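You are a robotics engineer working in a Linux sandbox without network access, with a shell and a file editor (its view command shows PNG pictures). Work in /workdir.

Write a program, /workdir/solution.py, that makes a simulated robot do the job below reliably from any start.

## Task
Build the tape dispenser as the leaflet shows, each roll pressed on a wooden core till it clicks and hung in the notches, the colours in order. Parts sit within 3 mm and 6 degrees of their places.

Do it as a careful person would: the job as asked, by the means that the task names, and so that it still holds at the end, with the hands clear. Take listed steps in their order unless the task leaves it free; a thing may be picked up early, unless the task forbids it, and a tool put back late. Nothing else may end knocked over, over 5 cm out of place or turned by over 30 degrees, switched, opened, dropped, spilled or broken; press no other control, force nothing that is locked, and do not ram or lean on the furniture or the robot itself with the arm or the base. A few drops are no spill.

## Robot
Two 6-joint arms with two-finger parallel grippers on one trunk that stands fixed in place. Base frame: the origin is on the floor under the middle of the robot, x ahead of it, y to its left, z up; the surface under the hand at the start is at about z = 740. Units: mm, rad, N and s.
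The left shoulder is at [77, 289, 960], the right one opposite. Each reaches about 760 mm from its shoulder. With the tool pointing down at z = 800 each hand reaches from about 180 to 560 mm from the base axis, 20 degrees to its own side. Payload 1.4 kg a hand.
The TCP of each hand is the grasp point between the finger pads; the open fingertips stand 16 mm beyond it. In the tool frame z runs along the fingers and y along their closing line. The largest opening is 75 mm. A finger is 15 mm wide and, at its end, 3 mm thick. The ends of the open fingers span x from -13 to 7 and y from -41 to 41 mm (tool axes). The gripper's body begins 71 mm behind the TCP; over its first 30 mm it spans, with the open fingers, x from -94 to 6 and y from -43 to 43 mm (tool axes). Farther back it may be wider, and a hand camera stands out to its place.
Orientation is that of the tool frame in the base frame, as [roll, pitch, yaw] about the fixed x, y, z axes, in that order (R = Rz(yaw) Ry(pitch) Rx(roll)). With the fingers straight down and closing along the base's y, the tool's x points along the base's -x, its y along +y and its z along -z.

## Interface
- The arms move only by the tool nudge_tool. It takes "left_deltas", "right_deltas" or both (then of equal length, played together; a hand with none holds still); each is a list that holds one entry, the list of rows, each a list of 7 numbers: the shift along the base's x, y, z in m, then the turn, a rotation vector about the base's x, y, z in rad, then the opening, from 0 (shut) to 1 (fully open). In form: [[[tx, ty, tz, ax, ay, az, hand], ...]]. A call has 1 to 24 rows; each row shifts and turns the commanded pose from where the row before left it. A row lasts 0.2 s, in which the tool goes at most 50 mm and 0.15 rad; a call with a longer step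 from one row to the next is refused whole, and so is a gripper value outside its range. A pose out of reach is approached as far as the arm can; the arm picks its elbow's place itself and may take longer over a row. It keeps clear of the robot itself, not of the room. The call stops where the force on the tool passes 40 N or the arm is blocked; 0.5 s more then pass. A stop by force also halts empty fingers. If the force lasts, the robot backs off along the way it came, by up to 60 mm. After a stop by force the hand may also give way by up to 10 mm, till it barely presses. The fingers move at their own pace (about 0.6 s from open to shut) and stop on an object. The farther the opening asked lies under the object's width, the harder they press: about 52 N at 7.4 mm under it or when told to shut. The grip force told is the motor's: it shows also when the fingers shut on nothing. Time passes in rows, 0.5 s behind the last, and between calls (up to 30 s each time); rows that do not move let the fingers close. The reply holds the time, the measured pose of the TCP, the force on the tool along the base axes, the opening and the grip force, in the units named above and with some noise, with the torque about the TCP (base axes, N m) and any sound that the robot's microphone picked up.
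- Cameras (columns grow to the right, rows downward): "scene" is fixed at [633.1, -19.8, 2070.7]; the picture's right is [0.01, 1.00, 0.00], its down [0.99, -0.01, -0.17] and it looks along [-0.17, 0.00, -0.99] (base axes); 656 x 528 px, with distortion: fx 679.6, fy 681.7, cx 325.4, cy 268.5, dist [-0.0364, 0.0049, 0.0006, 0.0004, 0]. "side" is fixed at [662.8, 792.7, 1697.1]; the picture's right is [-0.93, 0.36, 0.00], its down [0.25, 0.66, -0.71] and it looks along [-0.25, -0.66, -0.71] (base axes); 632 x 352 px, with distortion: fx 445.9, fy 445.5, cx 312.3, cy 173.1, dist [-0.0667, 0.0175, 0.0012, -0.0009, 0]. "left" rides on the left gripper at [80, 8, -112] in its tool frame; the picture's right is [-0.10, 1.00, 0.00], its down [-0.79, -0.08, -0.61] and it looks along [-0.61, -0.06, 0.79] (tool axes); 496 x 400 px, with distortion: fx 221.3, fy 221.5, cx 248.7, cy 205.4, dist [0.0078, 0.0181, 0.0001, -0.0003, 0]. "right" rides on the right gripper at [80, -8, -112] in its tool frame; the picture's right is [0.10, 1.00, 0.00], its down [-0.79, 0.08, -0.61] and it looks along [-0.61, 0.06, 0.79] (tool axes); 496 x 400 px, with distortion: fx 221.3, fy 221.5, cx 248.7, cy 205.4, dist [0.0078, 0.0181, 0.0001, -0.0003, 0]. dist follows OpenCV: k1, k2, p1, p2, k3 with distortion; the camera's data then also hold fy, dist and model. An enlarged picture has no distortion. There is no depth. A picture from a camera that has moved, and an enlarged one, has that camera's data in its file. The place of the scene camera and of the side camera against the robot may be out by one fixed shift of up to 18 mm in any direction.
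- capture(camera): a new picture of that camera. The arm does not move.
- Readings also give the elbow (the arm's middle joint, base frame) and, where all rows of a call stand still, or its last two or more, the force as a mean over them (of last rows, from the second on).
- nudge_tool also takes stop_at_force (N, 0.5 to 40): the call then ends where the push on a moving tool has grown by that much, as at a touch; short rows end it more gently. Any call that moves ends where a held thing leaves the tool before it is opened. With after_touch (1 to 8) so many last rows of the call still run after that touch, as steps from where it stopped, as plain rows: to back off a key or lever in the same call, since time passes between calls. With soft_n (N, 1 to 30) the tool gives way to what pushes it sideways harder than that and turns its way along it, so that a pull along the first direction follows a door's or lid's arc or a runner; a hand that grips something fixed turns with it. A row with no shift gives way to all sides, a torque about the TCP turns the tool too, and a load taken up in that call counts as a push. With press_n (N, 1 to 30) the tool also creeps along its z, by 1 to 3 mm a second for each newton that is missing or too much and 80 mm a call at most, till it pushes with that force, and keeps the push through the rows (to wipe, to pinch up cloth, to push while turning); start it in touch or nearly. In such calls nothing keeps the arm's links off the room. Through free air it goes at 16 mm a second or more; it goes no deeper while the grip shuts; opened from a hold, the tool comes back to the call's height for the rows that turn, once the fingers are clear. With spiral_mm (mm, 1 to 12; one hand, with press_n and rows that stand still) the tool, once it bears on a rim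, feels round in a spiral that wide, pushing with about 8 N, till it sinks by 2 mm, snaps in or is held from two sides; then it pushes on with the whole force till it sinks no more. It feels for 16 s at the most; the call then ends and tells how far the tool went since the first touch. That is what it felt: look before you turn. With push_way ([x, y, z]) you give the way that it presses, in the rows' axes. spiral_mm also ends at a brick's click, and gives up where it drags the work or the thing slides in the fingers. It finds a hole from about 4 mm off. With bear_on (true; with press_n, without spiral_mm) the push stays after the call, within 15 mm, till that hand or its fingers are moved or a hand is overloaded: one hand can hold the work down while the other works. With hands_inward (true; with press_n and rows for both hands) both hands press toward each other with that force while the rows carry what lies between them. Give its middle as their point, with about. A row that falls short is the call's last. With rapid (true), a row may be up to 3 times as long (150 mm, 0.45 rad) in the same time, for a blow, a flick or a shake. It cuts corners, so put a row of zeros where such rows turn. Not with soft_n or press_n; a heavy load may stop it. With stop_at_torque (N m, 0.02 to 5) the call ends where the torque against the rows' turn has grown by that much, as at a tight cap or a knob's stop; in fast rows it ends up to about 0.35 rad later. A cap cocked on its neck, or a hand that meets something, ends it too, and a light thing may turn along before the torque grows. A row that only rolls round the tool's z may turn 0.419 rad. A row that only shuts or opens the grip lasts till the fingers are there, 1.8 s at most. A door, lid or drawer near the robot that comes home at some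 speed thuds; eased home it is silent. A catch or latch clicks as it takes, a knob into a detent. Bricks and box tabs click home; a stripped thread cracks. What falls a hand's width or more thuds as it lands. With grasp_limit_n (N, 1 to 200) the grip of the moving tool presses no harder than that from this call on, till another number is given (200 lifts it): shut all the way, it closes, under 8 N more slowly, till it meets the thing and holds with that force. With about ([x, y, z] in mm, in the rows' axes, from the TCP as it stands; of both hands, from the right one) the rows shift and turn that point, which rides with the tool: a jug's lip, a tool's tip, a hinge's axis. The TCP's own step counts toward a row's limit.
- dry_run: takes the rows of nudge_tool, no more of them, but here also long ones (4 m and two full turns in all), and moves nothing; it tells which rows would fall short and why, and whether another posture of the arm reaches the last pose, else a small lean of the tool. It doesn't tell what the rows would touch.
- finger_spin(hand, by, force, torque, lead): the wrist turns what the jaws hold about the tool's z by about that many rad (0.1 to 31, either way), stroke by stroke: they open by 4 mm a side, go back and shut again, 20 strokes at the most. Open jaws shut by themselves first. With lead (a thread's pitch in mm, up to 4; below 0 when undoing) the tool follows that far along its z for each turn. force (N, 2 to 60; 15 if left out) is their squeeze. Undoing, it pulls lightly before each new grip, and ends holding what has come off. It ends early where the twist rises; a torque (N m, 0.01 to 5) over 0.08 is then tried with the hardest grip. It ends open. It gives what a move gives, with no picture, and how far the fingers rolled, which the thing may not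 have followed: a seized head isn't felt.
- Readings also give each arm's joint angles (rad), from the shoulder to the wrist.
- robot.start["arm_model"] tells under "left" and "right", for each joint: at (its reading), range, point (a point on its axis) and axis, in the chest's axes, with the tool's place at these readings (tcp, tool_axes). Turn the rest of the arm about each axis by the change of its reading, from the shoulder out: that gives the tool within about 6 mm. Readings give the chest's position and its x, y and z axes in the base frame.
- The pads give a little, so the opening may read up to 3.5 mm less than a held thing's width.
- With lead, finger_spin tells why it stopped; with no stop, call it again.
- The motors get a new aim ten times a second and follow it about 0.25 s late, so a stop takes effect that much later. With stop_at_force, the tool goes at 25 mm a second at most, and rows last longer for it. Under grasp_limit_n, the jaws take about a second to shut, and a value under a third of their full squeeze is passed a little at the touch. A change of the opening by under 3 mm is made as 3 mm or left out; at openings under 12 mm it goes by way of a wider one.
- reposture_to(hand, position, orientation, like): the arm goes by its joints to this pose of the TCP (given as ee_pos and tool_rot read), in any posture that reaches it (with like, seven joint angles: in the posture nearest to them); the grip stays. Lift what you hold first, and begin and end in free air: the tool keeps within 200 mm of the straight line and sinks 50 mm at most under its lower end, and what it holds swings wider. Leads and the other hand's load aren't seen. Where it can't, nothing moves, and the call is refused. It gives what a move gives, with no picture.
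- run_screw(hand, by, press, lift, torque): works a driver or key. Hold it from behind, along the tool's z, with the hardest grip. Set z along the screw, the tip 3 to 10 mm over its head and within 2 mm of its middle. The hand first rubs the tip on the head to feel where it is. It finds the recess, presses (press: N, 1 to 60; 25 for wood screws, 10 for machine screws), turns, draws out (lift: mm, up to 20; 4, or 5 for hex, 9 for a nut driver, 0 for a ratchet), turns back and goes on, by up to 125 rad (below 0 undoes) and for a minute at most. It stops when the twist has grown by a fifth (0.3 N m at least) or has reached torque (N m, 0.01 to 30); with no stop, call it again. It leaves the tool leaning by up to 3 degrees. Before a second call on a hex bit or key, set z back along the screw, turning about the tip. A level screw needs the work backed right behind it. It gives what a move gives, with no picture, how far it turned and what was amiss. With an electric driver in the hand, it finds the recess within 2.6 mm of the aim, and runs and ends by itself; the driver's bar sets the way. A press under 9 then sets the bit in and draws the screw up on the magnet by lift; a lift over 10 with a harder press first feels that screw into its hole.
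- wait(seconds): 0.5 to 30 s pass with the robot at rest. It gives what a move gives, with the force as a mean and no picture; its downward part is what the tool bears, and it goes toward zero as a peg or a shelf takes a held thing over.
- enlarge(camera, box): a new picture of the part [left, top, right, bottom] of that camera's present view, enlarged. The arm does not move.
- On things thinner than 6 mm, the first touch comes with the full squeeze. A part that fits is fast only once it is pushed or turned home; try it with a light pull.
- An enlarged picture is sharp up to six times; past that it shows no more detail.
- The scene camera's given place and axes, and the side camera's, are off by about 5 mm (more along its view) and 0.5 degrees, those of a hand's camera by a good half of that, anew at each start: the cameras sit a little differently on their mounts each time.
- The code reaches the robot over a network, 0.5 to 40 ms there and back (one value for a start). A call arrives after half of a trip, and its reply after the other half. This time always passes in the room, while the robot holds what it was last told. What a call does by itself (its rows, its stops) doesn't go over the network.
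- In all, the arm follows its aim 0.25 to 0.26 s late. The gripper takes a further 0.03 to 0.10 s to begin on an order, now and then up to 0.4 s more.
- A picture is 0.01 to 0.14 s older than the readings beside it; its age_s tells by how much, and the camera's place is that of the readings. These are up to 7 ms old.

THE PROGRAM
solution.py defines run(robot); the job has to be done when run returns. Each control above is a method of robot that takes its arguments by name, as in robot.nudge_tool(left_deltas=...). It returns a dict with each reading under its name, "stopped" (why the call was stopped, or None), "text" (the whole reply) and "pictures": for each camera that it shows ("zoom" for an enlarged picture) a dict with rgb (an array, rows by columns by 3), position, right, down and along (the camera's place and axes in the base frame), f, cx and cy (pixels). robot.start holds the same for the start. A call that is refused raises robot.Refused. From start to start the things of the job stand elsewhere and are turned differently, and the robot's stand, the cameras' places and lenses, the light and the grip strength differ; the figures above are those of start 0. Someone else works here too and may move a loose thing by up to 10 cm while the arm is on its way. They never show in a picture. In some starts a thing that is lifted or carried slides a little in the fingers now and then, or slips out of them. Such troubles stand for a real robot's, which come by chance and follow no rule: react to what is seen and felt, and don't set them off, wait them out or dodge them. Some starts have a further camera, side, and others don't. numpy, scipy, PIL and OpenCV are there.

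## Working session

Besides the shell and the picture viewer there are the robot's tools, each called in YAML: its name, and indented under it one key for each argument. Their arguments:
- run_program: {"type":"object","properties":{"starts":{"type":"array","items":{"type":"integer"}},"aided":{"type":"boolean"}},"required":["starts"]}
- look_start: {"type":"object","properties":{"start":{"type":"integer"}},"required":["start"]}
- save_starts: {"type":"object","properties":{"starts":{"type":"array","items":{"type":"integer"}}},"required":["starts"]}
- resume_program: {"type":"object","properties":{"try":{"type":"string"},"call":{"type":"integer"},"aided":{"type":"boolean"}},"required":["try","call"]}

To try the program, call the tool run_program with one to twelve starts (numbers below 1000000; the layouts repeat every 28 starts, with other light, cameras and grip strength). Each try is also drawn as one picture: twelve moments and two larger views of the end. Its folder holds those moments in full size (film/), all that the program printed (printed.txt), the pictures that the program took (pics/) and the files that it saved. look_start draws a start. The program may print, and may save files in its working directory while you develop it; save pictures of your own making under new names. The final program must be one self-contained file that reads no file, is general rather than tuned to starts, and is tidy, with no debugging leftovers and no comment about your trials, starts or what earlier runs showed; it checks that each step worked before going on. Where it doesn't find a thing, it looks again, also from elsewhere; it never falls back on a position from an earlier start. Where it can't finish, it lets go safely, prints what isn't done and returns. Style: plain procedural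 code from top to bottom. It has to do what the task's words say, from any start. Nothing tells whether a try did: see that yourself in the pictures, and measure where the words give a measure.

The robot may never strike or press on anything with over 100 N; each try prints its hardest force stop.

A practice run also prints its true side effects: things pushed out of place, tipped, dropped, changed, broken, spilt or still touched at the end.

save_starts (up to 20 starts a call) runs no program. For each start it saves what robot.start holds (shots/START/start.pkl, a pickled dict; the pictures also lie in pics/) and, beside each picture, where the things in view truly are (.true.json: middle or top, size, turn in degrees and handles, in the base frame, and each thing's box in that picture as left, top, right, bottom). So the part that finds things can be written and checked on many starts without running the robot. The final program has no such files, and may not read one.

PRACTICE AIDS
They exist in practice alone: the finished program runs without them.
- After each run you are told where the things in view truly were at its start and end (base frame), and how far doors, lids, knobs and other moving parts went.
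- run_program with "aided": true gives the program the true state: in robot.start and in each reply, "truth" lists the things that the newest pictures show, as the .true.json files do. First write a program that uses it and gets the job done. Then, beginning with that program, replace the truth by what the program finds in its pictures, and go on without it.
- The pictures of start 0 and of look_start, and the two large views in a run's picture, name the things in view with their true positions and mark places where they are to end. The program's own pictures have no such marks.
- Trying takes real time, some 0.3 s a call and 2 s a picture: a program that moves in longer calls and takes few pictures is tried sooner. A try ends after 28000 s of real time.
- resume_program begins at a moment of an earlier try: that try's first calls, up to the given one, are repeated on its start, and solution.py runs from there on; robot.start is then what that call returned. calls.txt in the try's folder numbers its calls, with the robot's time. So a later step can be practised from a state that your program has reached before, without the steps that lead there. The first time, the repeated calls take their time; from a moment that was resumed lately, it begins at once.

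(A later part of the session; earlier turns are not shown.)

run_program:
  starts: [320,348,322,325,313]
  aided: true

```text
start 320: the program ran to its end; ended at 724 s after 411 calls; force stops 0; side effects: none; picture: runs/036_start320/film.png
truly, at the start (base frame, mm): dispenser base middle [525.0, -12.0, 748.0], turned 43.0 degrees; notched cheek middle [565.0, 267.0, 772.0], turned -90.0 degrees; notched cheek middle [565.0, 231.0, 772.0], turned -90.0 degrees; notched cheek middle [565.0, 195.0, 772.0], turned -90.0 degrees; notched cheek middle [565.0, 159.0, 772.0], turned -90.0 degrees; notched cheek middle [565.0, 123.0, 772.0], turned -90.0 degrees; combed rail middle [455.0, 180.0, 757.0], turned -90.0 degrees; wooden core middle [393.0, -204.0, 754.0], turned 115.0 degrees; wooden core middle [706.0, -286.0, 754.0], turned -172.0 degrees; wooden core middle [529.0, -152.0, 761.0], turned -90.0 degrees; wooden core middle [380.0, -35.0, 754.0], turned 22.0 degrees; red tape roll middle [772.0, -339.0, 747.0], turned -87.0 degrees; yellow tape roll middle [385.0, 57.0, 747.0], turned 108.0 degrees; green tape roll middle [554.0, -335.0, 747.0], turned -96.0 degrees; blue tape roll middle [465.0, -145.0, 747.0], turned -89.0 degrees; front cover middle [447.0, -504.0, 755.0], turned -89.0 degrees
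truly, at the end (base frame, mm): dispenser base middle [525.0, -12.0, 748.0], turned 43.0 degrees; notched cheek middle [565.0, 267.0, 772.0], turned -90.0 degrees; notched cheek middle [565.0, 231.0, 772.0], turned -90.0 degrees; notched cheek middle [565.0, 195.0, 772.0], turned -90.0 degrees; notched cheek middle [565.0, 159.0, 772.0], turned -90.0 degrees; notched cheek middle [565.0, 123.0, 772.0], turned -90.0 degrees; combed rail middle [455.0, 180.0, 757.0], turned -90.0 degrees; wooden core middle [528.0, -228.0, 761.0], turned 106.0 degrees; wooden core middle [706.0, -286.0, 754.0], turned -172.0 degrees; wooden core middle [460.0, 59.0, 754.0], turned -77.0 degrees; wooden core middle [429.0, -90.0, 754.0], turned 11.0 degrees; red tape roll middle [460.0, 59.0, 754.0], turned -59.0 degrees; yellow tape roll middle [429.0, -90.0, 754.0], turned 87.0 degrees; green tape roll middle [528.0, -228.0, 761.0], turned -86.0 degrees; blue tape roll middle [465.0, -145.0, 747.0], turned -89.0 degrees; front cover middle [447.0, -504.0, 755.0], turned -89.0 degrees
[132] mishap: the red roll is not in the right hand
[224] mishap: the yellow roll is not in the right hand
[308] mishap: the green roll cannot be handed over
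[316] mishap: the green roll cannot be handed over
[351] mishap: the green roll cannot be handed over
[359] mishap: the green roll cannot be handed over
[390] mishap: the green roll cannot be handed over
[398] mishap: the green roll cannot be handed over
[411] not done: aside

start 348: the program ran to its end; ended at 704 s after 425 calls; force stops 0; side effects: none; picture: runs/036_start348/film.png
truly, at the start (base frame, mm): dispenser base middle [525.0, -12.0, 748.0], turned 43.0 degrees; notched cheek middle [565.0, 267.0, 772.0], turned -90.0 degrees; notched cheek middle [565.0, 231.0, 772.0], turned -90.0 degrees; notched cheek middle [565.0, 195.0, 772.0], turned -90.0 degrees; notched cheek middle [565.0, 159.0, 772.0], turned -90.0 degrees; notched cheek middle [565.0, 123.0, 772.0], turned -90.0 degrees; combed rail middle [455.0, 180.0, 757.0], turned -90.0 degrees; wooden core middle [393.0, -204.0, 754.0], turned 115.0 degrees; wooden core middle [706.0, -286.0, 754.0], turned -172.0 degrees; wooden core middle [529.0, -152.0, 761.0], turned -90.0 degrees; wooden core middle [380.0, -35.0, 754.0], turned 22.0 degrees; red tape roll middle [772.0, -339.0, 747.0], turned -87.0 degrees; yellow tape roll middle [385.0, 57.0, 747.0], turned 108.0 degrees; green tape roll middle [554.0, -335.0, 747.0], turned -96.0 degrees; blue tape roll middle [465.0, -145.0, 747.0], turned -89.0 degrees; front cover middle [447.0, -504.0, 755.0], turned -89.0 degrees
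truly, at the end (base frame, mm): dispenser base middle [525.0, -12.0, 748.0], turned 43.0 degrees; notched cheek middle [565.0, 267.0, 772.0], turned -90.0 degrees; notched cheek middle [565.0, 231.0, 772.0], turned -90.0 degrees; notched cheek middle [565.0, 195.0, 772.0], turned -90.0 degrees; notched cheek middle [565.0, 159.0, 772.0], turned -90.0 degrees; notched cheek middle [565.0, 123.0, 772.0], turned -90.0 degrees; combed rail middle [455.0, 180.0, 757.0], turned -90.0 degrees; wooden core middle [528.0, -228.0, 761.0], turned 102.0 degrees; wooden core middle [706.0, -286.0, 754.0], turned -172.0 degrees; wooden core middle [459.0, 59.0, 754.0], turned -68.0 degrees; wooden core middle [427.0, -92.0, 754.0], turned 37.0 degrees; red tape roll middle [459.0, 59.0, 754.0], turned -45.0 degrees; yellow tape roll middle [427.0, -92.0, 754.0], turned 112.0 degrees; green tape roll middle [528.0, -228.0, 761.0], turned -89.0 degrees; blue tape roll middle [465.0, -145.0, 747.0], turned -89.0 degrees; front cover middle [447.0, -504.0, 755.0], turned -89.0 degrees
[122] mishap: the red roll is not in the right hand
[201] mishap: the yellow roll is not in the right hand
[288] mishap: the green roll cannot be handed over
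[296] mishap: the green roll cannot be handed over
[335] mishap: the green roll cannot be handed over
[343] mishap: the green roll cannot be handed over
[400] mishap: the green roll cannot be handed over
[408] mishap: the green roll cannot be handed over
[425] not done: aside

start 322: the program ran to its end; ended at 807 s after 474 calls; force stops 0; side effects: none; picture: runs/036_start322/film.png
truly, at the start (base frame, mm): dispenser base middle [469.0, -54.0, 748.0], turned -7.0 degrees; notched cheek middle [694.0, 107.0, 772.0], turned -135.0 degrees; notched cheek middle [669.0, 82.0, 772.0], turned -135.0 degrees; notched cheek middle [643.0, 57.0, 772.0], turned -135.0 degrees; notched cheek middle [618.0, 31.0, 772.0], turned -135.0 degrees; notched cheek middle [593.0, 6.0, 772.0], turned -135.0 degrees; combed rail middle [555.0, 124.0, 757.0], turned -135.0 degrees; wooden core middle [272.0, -75.0, 754.0], turned 31.0 degrees; wooden core middle [318.0, -16.0, 754.0], turned 30.0 degrees; wooden core middle [435.0, -374.0, 754.0], turned 12.0 degrees; wooden core middle [355.0, -303.0, 756.0], turned 153.0 degrees; red tape roll middle [282.0, -342.0, 747.0], turned 128.0 degrees; yellow tape roll middle [407.0, 86.0, 747.0], turned -33.0 degrees; green tape roll middle [201.0, -206.0, 747.0], turned -118.0 degrees; blue tape roll middle [265.0, -159.0, 747.0], turned -128.0 degrees; pink paper block middle [232.0, -404.0, 755.0], turned -136.0 degrees
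truly, at the end (base frame, mm): dispenser base middle [469.0, -54.0, 748.0], turned -7.0 degrees; notched cheek middle [694.0, 107.0, 772.0], turned -135.0 degrees; notched cheek middle [669.0, 82.0, 772.0], turned -135.0 degrees; notched cheek middle [643.0, 57.0, 772.0], turned -135.0 degrees; notched cheek middle [618.0, 31.0, 772.0], turned -135.0 degrees; notched cheek middle [593.0, 6.0, 772.0], turned -135.0 degrees; combed rail middle [555.0, 124.0, 757.0], turned -135.0 degrees; wooden core middle [462.0, 45.0, 754.0], turned 0.0 degrees; wooden core middle [335.0, -61.0, 754.0], turned 32.0 degrees; wooden core middle [372.0, -163.0, 761.0], turned 50.0 degrees; wooden core middle [444.0, -143.0, 754.0], turned -165.0 degrees; red tape roll middle [462.0, 45.0, 754.0], turned 155.0 degrees; yellow tape roll middle [335.0, -61.0, 754.0], turned -34.0 degrees; green tape roll middle [444.0, -143.0, 754.0], turned -38.0 degrees; blue tape roll middle [372.0, -163.0, 761.0], turned -148.0 degrees; leaflet middle [142.0, -693.0, 873.0], turned -135.0 degrees
[105] mishap: the red roll is not in the right hand
[209] mishap: the yellow roll is not in the right hand
[308] mishap: the core is not where it was
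[366] mishap: the blue roll cannot be handed over
[374] mishap: the blue roll cannot be handed over
[408] mishap: the blue roll cannot be handed over
[416] mishap: the blue roll cannot be handed over
[453] mishap: the blue roll cannot be handed over
[461] mishap: the blue roll cannot be handed over
[474] not done: aside

start 325: the program ran to its end; ended at 526 s after 297 calls; force stops 0; side effects: none; picture: runs/036_start325/film.png
truly, at the start (base frame, mm): dispenser base middle [401.0, -71.0, 748.0], turned -36.0 degrees; notched cheek middle [694.0, 37.0, 772.0], turned -135.0 degrees; notched cheek middle [669.0, 11.0, 772.0], turned -135.0 degrees; notched cheek middle [643.0, -14.0, 772.0], turned -135.0 degrees; notched cheek middle [618.0, -40.0, 772.0], turned -135.0 degrees; notched cheek middle [593.0, -65.0, 772.0], turned -135.0 degrees; combed rail middle [555.0, 53.0, 757.0], turned -135.0 degrees; wooden core middle [424.0, -285.0, 761.0], turned -135.0 degrees; wooden core middle [252.0, -386.0, 754.0], turned -59.0 degrees; wooden core middle [319.0, -158.0, 754.0], turned 158.0 degrees; wooden core middle [319.0, -288.0, 761.0], turned -135.0 degrees; red tape roll middle [404.0, -465.0, 747.0], turned -98.0 degrees; yellow tape roll middle [514.0, -157.0, 747.0], turned -36.0 degrees; green tape roll middle [195.0, -292.0, 747.0], turned -143.0 degrees; blue tape roll middle [453.0, 38.0, 747.0], turned 21.0 degrees; leaflet middle [623.0, -283.0, 873.0], turned -135.0 degrees
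truly, at the end (base frame, mm): dispenser base middle [401.0, -71.0, 748.0], turned -36.0 degrees; notched cheek middle [694.0, 37.0, 772.0], turned -135.0 degrees; notched cheek middle [669.0, 11.0, 772.0], turned -135.0 degrees; notched cheek middle [643.0, -14.0, 772.0], turned -135.0 degrees; notched cheek middle [618.0, -40.0, 772.0], turned -135.0 degrees; notched cheek middle [593.0, -65.0, 772.0], turned -135.0 degrees; combed rail middle [555.0, 53.0, 757.0], turned -135.0 degrees; wooden core middle [506.0, -151.0, 754.0], turned -146.0 degrees; wooden core middle [538.0, -99.0, 754.0], turned 92.0 degrees; wooden core middle [335.0, -152.0, 754.0], turned 147.0 degrees; wooden core middle [451.0, -206.0, 754.0], turned -125.0 degrees; red tape roll middle [451.0, -206.0, 754.0], turned 62.0 degrees; yellow tape roll middle [506.0, -151.0, 754.0], turned -47.0 degrees; green tape roll middle [335.0, -152.0, 754.0], turned 176.0 degrees; blue tape roll middle [538.0, -99.0, 754.0], turned -149.0 degrees; green paper block middle [163.0, -522.0, 755.0], turned -136.0 degrees
[83] mishap: the red roll is not in the right hand
[143] mishap: the yellow roll is not in the right hand
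[192] mishap: the green roll is not where it was
[297] the dispenser is built

start 313: the program ran to its end; ended at 773 s after 460 calls; force stops 0; side effects: none; picture: runs/036_start313/film.png
truly, at the start (base frame, mm): dispenser base middle [497.0, -88.0, 748.0], turned -146.0 degrees; notched cheek middle [694.0, 108.0, 772.0], turned -135.0 degrees; notched cheek middle [669.0, 82.0, 772.0], turned -135.0 degrees; notched cheek middle [643.0, 57.0, 772.0], turned -135.0 degrees; notched cheek middle [618.0, 31.0, 772.0], turned -135.0 degrees; notched cheek middle [593.0, 6.0, 772.0], turned -135.0 degrees; combed rail middle [555.0, 124.0, 757.0], turned -135.0 degrees; wooden core middle [424.0, -214.0, 761.0], turned -135.0 degrees; wooden core middle [355.0, -307.0, 755.0], turned 157.0 degrees; wooden core middle [454.0, 65.0, 754.0], turned 180.0 degrees; wooden core middle [347.0, -95.0, 754.0], turned -152.0 degrees; red tape roll middle [458.0, -433.0, 747.0], turned -61.0 degrees; yellow tape roll middle [404.0, -15.0, 747.0], turned -170.0 degrees; green tape roll middle [209.0, -203.0, 747.0], turned -120.0 degrees; blue tape roll middle [296.0, -20.0, 747.0], turned -4.0 degrees; pink paper block middle [232.0, -404.0, 755.0], turned -136.0 degrees
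truly, at the end (base frame, mm): dispenser base middle [497.0, -88.0, 748.0], turned -146.0 degrees; notched cheek middle [694.0, 108.0, 772.0], turned -135.0 degrees; notched cheek middle [669.0, 82.0, 772.0], turned -135.0 degrees; notched cheek middle [643.0, 57.0, 772.0], turned -135.0 degrees; notched cheek middle [618.0, 31.0, 772.0], turned -135.0 degrees; notched cheek middle [593.0, 6.0, 772.0], turned -135.0 degrees; combed rail middle [555.0, 124.0, 757.0], turned -135.0 degrees; wooden core middle [472.0, 14.0, 754.0], turned -128.0 degrees; wooden core middle [348.0, -68.0, 754.0], turned -180.0 degrees; wooden core middle [372.0, -163.0, 761.0], turned 128.0 degrees; wooden core middle [399.0, -17.0, 754.0], turned -145.0 degrees; red tape roll middle [472.0, 14.0, 754.0], turned -4.0 degrees; yellow tape roll middle [399.0, -17.0, 754.0], turned -172.0 degrees; green tape roll middle [348.0, -68.0, 754.0], turned -70.0 degrees; blue tape roll middle [372.0, -163.0, 761.0], turned -34.0 degrees; green paper block middle [163.0, -451.0, 755.0], turned -136.0 degrees
[101] mishap: the red roll is not in the right hand
[113] mishap: the red roll has moved
[196] mishap: the yellow roll is not in the right hand
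[333] mishap: the blue roll cannot be handed over
[341] mishap: the blue roll cannot be handed over
[385] mishap: the blue roll cannot be handed over
[393] mishap: the blue roll cannot be handed over
[435] mishap: the blue roll cannot be handed over
[443] mishap: the blue roll cannot be handed over
[460] not done: aside
```

```bash
cd /workdir; ls; wc -l src/*.py
```

```text
__pycache__
dev
mk.sh
pics
runs
shots
solution.py
src
start0
tmp
   151 src/a_math.py
   191 src/b_camera.py
   248 src/c_shapes.py
   168 src/c_sight.py
   478 src/d_arm.py
   321 src/e_find.py
   242 src/f_plan.py
   325 src/g_hands.py
   151 src/h_job.py
  2275 total
```

```bash
cd /workdir; cat src/g_hands.py
```

```text
# ---------------------------------------------------------------- taking, handing over and setting down

# How far, and by what angles, a pose may be off: the camera's without the grid, a held part's in the tool's axes.
UNGUIDED = np.array([1.5, 1.5, 1.5, 0.006, 0.006, 0.006])
IN_FINGERS = np.array([1.3, 0.15, 1.6, 0.002, 0.016, 0.002])
SLID = np.array([6.0, 0.15, 6.0, 0.002, 0.15, 0.002])


def look_at(arm, *things):
    return sight(arm, np.concatenate([apply(thing.pose, thing.shape.corners) for thing in things]))


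def track(arm, thing, picture):
    """Fits a resting thing, unless it is hidden, to a hand's picture; without the grid it also serves as the landmark."""
    frame, shake = level_frame(thing), UNGUIDED * (not picture.support)
    for scale, needed in ((1, 0.45), (5, 0.58)):
        play = play_of(thing) * (scale, scale, 1, 1, 1, scale)
        found = fit(thing, [picture], np.hypot(play, shake), frame)
        if found.score > max(needed, 0.6 * (found.seen > 450)):
            where = frame @ twist(np.eye(4), found.x * play ** 2 / (play ** 2 + shake ** 2)) @ inverse(frame) @ thing.pose
            picture.pose = where @ inverse(found.pose) @ picture.pose
            take_bearing(arm, picture)
            return move_thing(thing, where)
        if scale == 1 and found.seen < 50:
            return
    thing.lost = True
    raise Trouble(f'the {thing.name} is not where it was')


def pinched(arm):
    """The held thing's pose in the tool's frame, squared up between the fingers."""
    off = arm.in_hand @ arm.grip.tool
    return pose(ry(np.arctan2(off[0, 2], off[2, 2])), off[:3, 3] * (1, 0, 1)) @ inverse(arm.grip.tool)


def check_hold(arm, picture, fresh=False):
    """Measures how the held thing sits in the hand, if it is fresh or has clearly slid. Returns whether it may have."""
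    arm.held.pose = picture.tool @ pinched(arm)
    kept, slid = (fit(arm.held, [picture], doubt, picture.tool) for doubt in (IN_FINGERS, SLID))
    if slid.score > kept.score + 0.17:
        arm.held.pose = slid.pose
    elif fresh:
        arm.held.pose = kept.pose
    arm.in_hand = inverse(picture.tool) @ arm.held.pose
    return slid.score > kept.score + 0.08


def inspect(arm, seat):
    """Has the other hand look across the fingers, which shows best how far a thing held over its seat has slid."""
    thing, tool = arm.held, tool_now(arm)
    set_opening(arm, 0)
    looker = look_closely(apply(thing.pose, thing.shape.skin), tool[:3, 1])
    if not looker:
        return
    picture = look_at(looker, thing, seat)
    track(looker, seat, picture)
    found = max((fit(thing, [picture], np.hypot(doubt, UNGUIDED / 2), tool) for doubt in (IN_FINGERS, SLID)), key=lambda found: found.score)
    over_seat = inverse(seat.pose) @ found.pose
    picture = look_at(arm, thing, seat)
    track(arm, seat, picture)
    if found.score > 0.5:
        arm.in_hand = inverse(picture.tool) @ seat.pose @ over_seat
        arm.in_hand = pinched(arm)
    park(looker)


def close_on(arm, thing, grip):
    before = tool_now(arm)
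    set_opening(arm, 0)
    arm.held, arm.grip, arm.in_hand, thing.on = thing, grip, inverse(before) @ thing.pose, None
    arm.in_hand = pinched(arm)
    check_grip(arm)


def draw_back(arm, way):
    """Moves the tool along a straight line, as far of it as the arm reaches."""
    for share in (1, 0.7, 0.4):
        goal = shift(*share * np.asarray(way)) @ tool_now(arm)
        if links_for(arm, goal, -0.02) is not None:
            return glide(arm, goal, 8)


def reach_for(arm, thing, grip):
    """Brings the open fingers round a resting thing."""
    def above(height):
        tool = thing.pose @ grip.tool
        return shift(*height * upward(tool)) @ tool

    park(partner(arm))
    set_opening(arm, grip.opening)
    travel(arm, links_for(arm, above(HOVER)))
    planned = thing.pose
    track(arm, thing, look_at(arm, thing))
    if np.linalg.norm(gap(thing.pose, planned)[:3]) > 6:
        raise Trouble(f'the {thing.name} has moved')
    glide(arm, above(32))
    track(arm, thing, look_at(arm, thing))
    settle(arm, above(26), (0, 0, FINGERTIP), (2.5, 1.2, 9))
    glide(arm, above(0), 6)
    settle(arm, above(0), (0, 0, FINGERTIP), (1.4, 1.0, 1.4))
    if np.linalg.norm(gap(tool_now(arm), above(0))[:3]) > 4.5:
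        draw_back(arm, HOVER * upward(tool_now(arm)))
        raise Trouble(f'the fingers do not get round the {thing.name}')


def pick(thing, arm, grip, spin):
    """Takes up a resting thing."""
    thing.pose = thing.pose @ spin
    reach_for(arm, thing, grip)
    try:
        close_on(arm, thing, grip)
    except Trouble:
        set_opening(arm, grip.opening)
        draw_back(arm, HOVER * upward(tool_now(arm)))
        raise
    draw_back(arm, HOVER * rising(tool_now(arm)))
    check_hold(arm, look_at(arm, thing), True)


def drag(roll, arm, hook, spin):
    """Draws a roll nearer that lies too far off to be taken, and looks how far it has come along."""
    roll.pose = roll.pose @ spin
    reach_for(arm, roll, hook)
    glide(arm, shift(*roll.pose[:3, :3] @ (-DRAG, 0, -1.5)) @ tool_now(arm), 4)
    glide(arm, shift(*roll.pose[:3, :3] @ (3, 0, 2)) @ tool_now(arm))
    places = [roll.pose @ shift(-way, aside) for way in np.arange(0, DRAG + 5, 5) for aside in (-5, 0, 5)]
    draw_back(arm, HOVER * upward(tool_now(arm)))
    picture = sight(arm, np.concatenate([apply(place, roll.shape.corners) for place in places]))
    roll.pose = max(places, key=lambda place: evidence(roll.shape, place, [picture], 2.5, others(roll))[0])
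    track(arm, roll, picture)


def hand_over(giver, goals):
    """Passes the held thing to the other hand, in a grip that suits the goals."""
    thing, taker = giver.held, partner(giver)
    for grip, spin in second_grips(giver, goals)[:12]:
        cost, giver_links, taker_links = plan_meeting(giver, giver.in_hand @ spin @ grip.tool, grip.opening)
        if np.isfinite(cost):
            break
    else:
        raise Trouble(f'the {thing.name} cannot be handed over')
    giver.in_hand = giver.in_hand @ spin
    giver.grip = SimpleNamespace(**{**vars(giver.grip), 'tool': inverse(spin) @ giver.grip.tool})
    park(taker)
    travel(giver, giver_links)
    check_hold(giver, sight(giver))
    set_opening(taker, grip.opening)
    travel(taker, taker_links)
    try:
        for back in (28, 14, 0):
            thing.pose = tool_now(giver) @ giver.in_hand
            picture, frame = look_at(taker, thing), thing.pose @ shift(*thing.shape.middle)
            near, far = (fit(thing, [picture], scale * np.repeat((1.5, 0.015), 3), frame) for scale in (1, 4))
            found = far if far.score > near.score + 0.12 else near
            if found.score < 0.4:
                raise Trouble(f'the {taker.name} hand does not see the {thing.name}')
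            thing.pose = found.pose
            if found is far:
                giver.in_hand = inverse(tool_now(giver)) @ found.pose
            glide(taker, thing.pose @ grip.tool @ shift(z=-back), 6)
        settle(taker, thing.pose @ grip.tool, (0, 0, FINGERTIP), (1.2, 0.8, 1.2))
        close_on(taker, thing, grip)
    except Trouble:
        thing.lost = thing.fallen = False
        set_opening(taker, grip.opening)
        draw_back(taker, -HOVER * tool_now(taker)[:3, 2])
        raise
    giver.held = None
    set_opening(giver, giver.grip.opening)
    draw_back(giver, -HOVER * tool_now(giver)[:3, 2])
    park(giver)
    check_hold(taker, look_at(taker, thing), True)


def fetch(thing, goals):
    """Gets the thing into a hand that can bring it to one of the goals. Returns that arm and that goal."""
    for arm in job.arms:
        if arm.held is not thing:
            put_away(arm)
    for _ in range(8):
        arm = holder_of(thing)
        if arm:
            actual = SimpleNamespace(tool=inverse(pinched(arm)), release=arm.grip.release)
            goal = plan_placing(arm, thing, actual, goals, strict=False)[1]
            if goal:
                return arm, goal
            hand_over(arm, goals)
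        elif (plan := plan_pick(thing, goals))[1] or (plan := plan_pick(thing, []))[1]:
            pick(thing, *plan[1:])
        elif any(thing.shape is shape for shape in ROLLS.values()) and (plan := plan_drag(thing))[1]:
            drag(thing, *plan[1:])
        else:
            raise Trouble(f'no hand can take the {thing.name}')
    raise Trouble(f'no grip on the {thing.name} will do')


def tool_for(arm, goal, height):
    return shift(z=height) @ goal.seat.pose @ goal.pose @ inverse(arm.in_hand)


def offset(arm, goal):
    """How far the held thing's middle is from the goal, and how it is turned, in the seat's axes."""
    middle = shift(*arm.held.shape.middle)
    return gap(inverse(goal.seat.pose) @ tool_now(arm) @ arm.in_hand @ middle, goal.pose @ middle)


def bring_over(arm, goal):
    """Carries the held thing to well above a goal."""
    links = links_for(arm, tool_for(arm, goal, max(HOVER, goal.entry + 20)), -0.02)
    park(partner(arm))
    travel(arm, links if links is not None else links_for(arm, tool_for(arm, goal, goal.entry + 20), -0.1))


def line_up(arm, goal, tolerance, wary):
    """Brings the held thing just over its seat, within the tolerance along x and y and about z."""
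    def miss():
        return np.abs(offset(arm, goal)[[0, 1, 5]] / tolerance).max()

    bring_over(arm, goal)
    for look in range(8):
        picture = look_at(arm, arm.held, goal.seat)
        suspect = check_hold(arm, picture)
        track(arm, goal.seat, picture)
        if look > 1 and miss() < 1 + 0.1 * (look - 2):
            return
        for attempt in range(4 if look else 0):
            if offset(arm, goal)[2] < goal.entry + 5:
                glide(arm, tool_for(arm, goal, goal.entry + 9))
            glide(arm, tool_for(arm, goal, goal.entry + 2.5))
            if offset(arm, goal)[2] > goal.entry + 9:
                return
            if miss() < 0.9:
                break
        if not look:
            if wary or suspect:
                inspect(arm, goal.seat)
            glide(arm, tool_for(arm, goal, goal.entry + 12))


def bear_down(arm, goal, force):
    """Leads the held thing down to its goal and presses on it. Returns how high above the goal it then is."""
    path = straight_path(arm, tool_for(arm, goal, 0), 2.5)
    tool, joints, axes = arm_chain(arm, path[-1])
    torque = jacobian(joints, axes, apply(tool @ arm.in_hand, arm.held.shape.middle))[2] * -force / 1000
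    follow(arm, path + path[-1:] * 6, False, np.outer(np.r_[np.zeros(len(path)), 0.25, 0.5, 0.75, 1, 1, 1], torque))
    return offset(arm, goal)[2]


def seat_in(arm, goal, tolerance, force=3.0):
    """Sets the held thing into its seat; where it catches, it is drawn back, then lifted and tried a little to the side.

    It aims short: an arm that bears on an edge slips outward, and a hand that leans far over judges its load too near.
    """
    short = (apply(inverse(goal.seat.pose), arm.shoulder[:3, 3]) - goal.pose[:3, 3])[:2]
    short *= (0.5, 0.8) / np.linalg.norm(short)
    lean, home = (goal.pose @ inverse(arm.in_hand))[:2, 2], np.clip(goal.entry / 3, 2, 5)
    aim = (short - 4 * lean * np.linalg.norm(lean) ** 3) * (force > 0)
    for attempt, aside in enumerate(((0, 0), (0, 0), (0, -1.4), (1.2, 0), (-1.2, 0), (0, 1.4), (0, -2.8))):
        trial = new_goal(goal.seat, shift(*(aim + aside)) @ goal.pose, goal.entry)
        line_up(arm, trial, tolerance, attempt % 3 == 1)
        height = offset(arm, goal)[2]
        if height < goal.entry + 9:
            height = bear_down(arm, trial, force)
            if height > min(home, 3):
                trial.pose = shift(*(1.5 * short * (force > 0))) @ trial.pose
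                height = bear_down(arm, trial, max(force, 2))
            if height < home:
                return
        draw_back(arm, (0, 0, max(goal.entry + 15 - height, 10)))
        if height > goal.entry + 9 and attempt:
            break
    raise Trouble(f'the {arm.held.name} does not go into the {goal.seat.name}')


def let_go(arm, seat, where):
    """Releases the held thing, which comes to rest at that pose in the seat's frame, and lifts the hand."""
    thing, arm.held = arm.held, None
    thing.pose, thing.on = seat.pose @ where, seat
    set_opening(arm, arm.grip.release)
    draw_back(arm, HOVER * upward(tool_now(arm)))


def confirm(arm, thing, goals):
    """Looks whether a part that was let go sits at one of the goals."""
    picture = look_at(arm, thing, thing.on)
    track(arm, thing.on, picture)
    track(arm, thing, picture)
    if not place_of(thing, goals):
        raise Trouble(f'the {thing.name} does not sit in the {thing.on.name}')


def put_in(thing, goals):
    """Sets a thing into the best of these slots or holes."""
    arm, goal = fetch(thing, goals)
    seat_in(arm, goal, (0.6, 0.8, 0.011) if len(thing.shape.turns) == 1 else (0.6, 0.6, 1))
    let_go(arm, goal.seat, goal.pose)
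    confirm(arm, thing, goals)


def put_down(thing, goals):
    """Puts a thing on the mat, at the best of these goals."""
    arm, goal = fetch(thing, goals)
    bring_over(arm, goal)
    check_hold(arm, look_at(arm, thing))
    glide(arm, tool_for(arm, goal, 6))
    bear_down(arm, goal, 2)
    let_go(arm, job.mat, shift(*offset(arm, goal)[:2]) @ goal.pose)
    track(arm, thing, look_at(arm, thing))


def put_away(arm):
    """Frees a hand: what it holds goes back to a store, or else onto the mat."""
    thing = arm.held
    if thing and thing.shape.stores:
        put_in(thing, [goal for goal in thing.shape.stores if is_free(thing.shape, goal.seat.pose @ goal.pose, goal.seat)])
    elif thing:
        put_down(thing, mat_goals(thing, [0.0])[:20])


def lay_down(arm):
    """Frees a hand by lowering what it holds onto the mat just as it is."""
    if arm.held:
        put_down(arm.held, mat_goals(arm.held, [0.0, 0.7, -0.7], arm.held.pose[:3, :3])[::5])
```

```bash
cd /workdir; cat src/h_job.py
```

```text
# ---------------------------------------------------------------- the job

EASY = 9.0


def frame_parts():
    """The cheeks and the rail that have yet to be set in, in the order of building, each with its goal."""
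    cheeks = [cheek for cheek in job.cheeks if not place_of(cheek, CHEEK.seats)]
    slots = [goal for goal in CHEEK.seats if not any(place_of(cheek, [goal]) for cheek in job.cheeks)]
    return list(zip(cheeks, slots))[::-1] + [(job.rail, goal) for goal in RAIL.seats if not place_of(job.rail, [goal])]


def hanging_goals(x):
    return [new_goal(job.base, hung(x, height, side, 0.65), 76 - height, 0.1 * (height - 46))
            for height in (46, 48, 50, 52) for side in (1, -1)]


def effort(where):
    """How awkward the building would be with the base at that pose; infinite if the hands cannot do it."""
    kept, parts, total = [(thing, thing.pose) for thing in job.things], frame_parts(), 0.0
    job.base.pose, spool = where, new_thing('roll', SPOOLS['red'], np.eye(4))
    for part, goal in parts:
        total += plan_pick(part, [goal])[0] if np.isfinite(total) else 0
        part.pose = where @ goal.pose
    for x in GAPS[[0, -1]]:
        total += min(plan_placing(arm, spool, grip, hanging_goals(x))[0] for arm in job.arms for grip in spool.shape.grips[-2:])
    for thing, old in kept:
        thing.pose = old
    return total


def place_base():
    """Turns the base to face the robot, and shifts it as little as need be, if the hands cannot build it where it lies."""
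    base = job.base
    for _ in range(4):
        present = np.inf if holder_of(base) else effort(base.pose)
        goals = mat_goals(base, np.radians(np.arange(-45, 46, 15)))[:12] if present > EASY else []
        for goal in goals:
            goal.cost += effort(goal.pose)
        if all(goal.cost >= present for goal in goals):
            return
        if not holder_of(base) and not plan_pick(base, goals)[1]:
            goals = mat_goals(base, yaw_of(base.pose) * np.array([0.3, 0.5, 0.7]))[:60]
        put_down(base, goals)


def fit_part(part, goal):
    """Sets a cheek into its slot, or the rail into the cheeks."""
    if not holder_of(part) and not any(thing.on is job.base for thing in job.things):
        place_base()
    put_in(part, [goal])


def onto(core_pose):
    """The goal of a roll that is to go onto a core at that pose in the jig."""
    return [new_goal(job.jig, shift(*core_pose[:2, 3], JIG_TOP - CORE_PIN + ROLL_SEAT), 16.5)]


def stand_core(roll):
    """Sees to it that a core stands in the jig, in a hole to which the roll can be brought. Returns that core."""
    standing = [core for core in job.cores if place_of(core, CORE.stores)]
    if standing:
        return min(standing, key=lambda core: plan_pick(roll, onto(place_of(core, CORE.stores).pose))[0])
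    goals = [new_goal(job.jig, goal.pose, goal.entry, min(plan_pick(roll, onto(goal.pose))[0], 5)) for goal in CORE.stores
             if all(distance(thing, apply(job.jig.pose @ goal.pose, ring(22, 15))).min() > 4 for thing in others(job.jig))]
    core = min(job.cores, key=lambda core: 0 if holder_of(core) else min(plan_pick(core, goals)[0], 20 + plan_pick(core, [])[0]))
    put_in(core, goals)
    return core


def press_roll(roll, colour):
    """Presses a roll onto a core in the jig till it clicks, and lifts the two out."""
    core = stand_core(roll)
    arm, goal = fetch(roll, onto(inverse(job.jig.pose) @ core.pose))
    bring_over(arm, goal)
    track(arm, core, look_at(arm, core, job.jig))
    seat_in(arm, goal, (0.8, 0.8, 1), 5)
    forces = [15, 25, 32, 40, 47, 55]
    while 'snap' not in arm.heard and 'click' not in arm.heard:
        if not forces:
            draw_back(arm, (0, 0, HOVER))
            raise Trouble(f'the {roll.name} does not click onto its core')
        bear_down(arm, goal, forces.pop(0))
    job.things, job.cores = ([thing for thing in things if thing is not core] for things in (job.things, job.cores))
    roll.shape, arm.in_hand = SPOOLS[colour], arm.in_hand @ shift(z=-ROLL_SEAT)
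    arm.grip = SimpleNamespace(**{**vars(arm.grip), 'tool': shift(z=ROLL_SEAT) @ arm.grip.tool})
    set_opening(arm, 0)
    draw_back(arm, (0, 0, HOVER))
    check_hold(arm, look_at(arm, roll), True)


def hang_roll(roll, x):
    """Lowers a roll between two cheeks till its pins are in the notches, and lets it sink home."""
    arm, goal = fetch(roll, hanging_goals(x))
    seat_in(arm, goal, (0.6, 1.2, 0.02), 0)
    let_go(arm, job.base, hung(x, NOTCH_SEAT, np.sign(goal.pose[0, 2])))
    confirm(arm, roll, roll.shape.seats)


def open_steps():
    """The steps of the leaflet that are not done, in order, each as (its name, its function, the arguments)."""
    steps = [(f'setting in a {part.name}', fit_part, (part, goal)) for part, goal in frame_parts()]
    for roll, colour, x in zip(job.rolls, TAPES, GAPS):
        if roll.shape is not SPOOLS[colour]:
            steps.append((f'pressing the {roll.name} onto a core', press_roll, (roll, colour)))
        if not place_of(roll, roll.shape.seats):
            steps.append((f'hanging the {roll.name}', hang_roll, (roll, x)))
    return steps


def build():
    """Does the open steps one by one. It takes stock at the end and after a mishap; after two it takes a fresh grip."""
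    mishaps = 0
    for _ in range(40):
        try:
            for arm in job.arms * (mishaps in (2, 4)):
                put_away(arm)
            if mishaps or not open_steps():
                look_again()
            if not open_steps():
                return
            _, step, arguments = open_steps()[0]
            step(*arguments)
            mishaps = 0
        except Trouble as trouble:
            print('mishap:', trouble)
            mishaps += 1
            if mishaps == 6:
                return


def leave():
    """Frees both hands and takes them clear of the work."""
    for way_out, arm in itertools.product((put_away, lay_down, park), job.arms):
        try:
            way_out(arm)
        except Trouble as trouble:
            print('mishap:', trouble)


def run(robot):
    job.robot = robot
    add_grips()
    try:
        find_everything(robot.start)
    except Trouble as trouble:
        print('nothing is built:', trouble)
        return
    build()
    leave()
    print('not done: ' + ', '.join(step[0] for step in open_steps()) if open_steps() else 'the dispenser is built')
```

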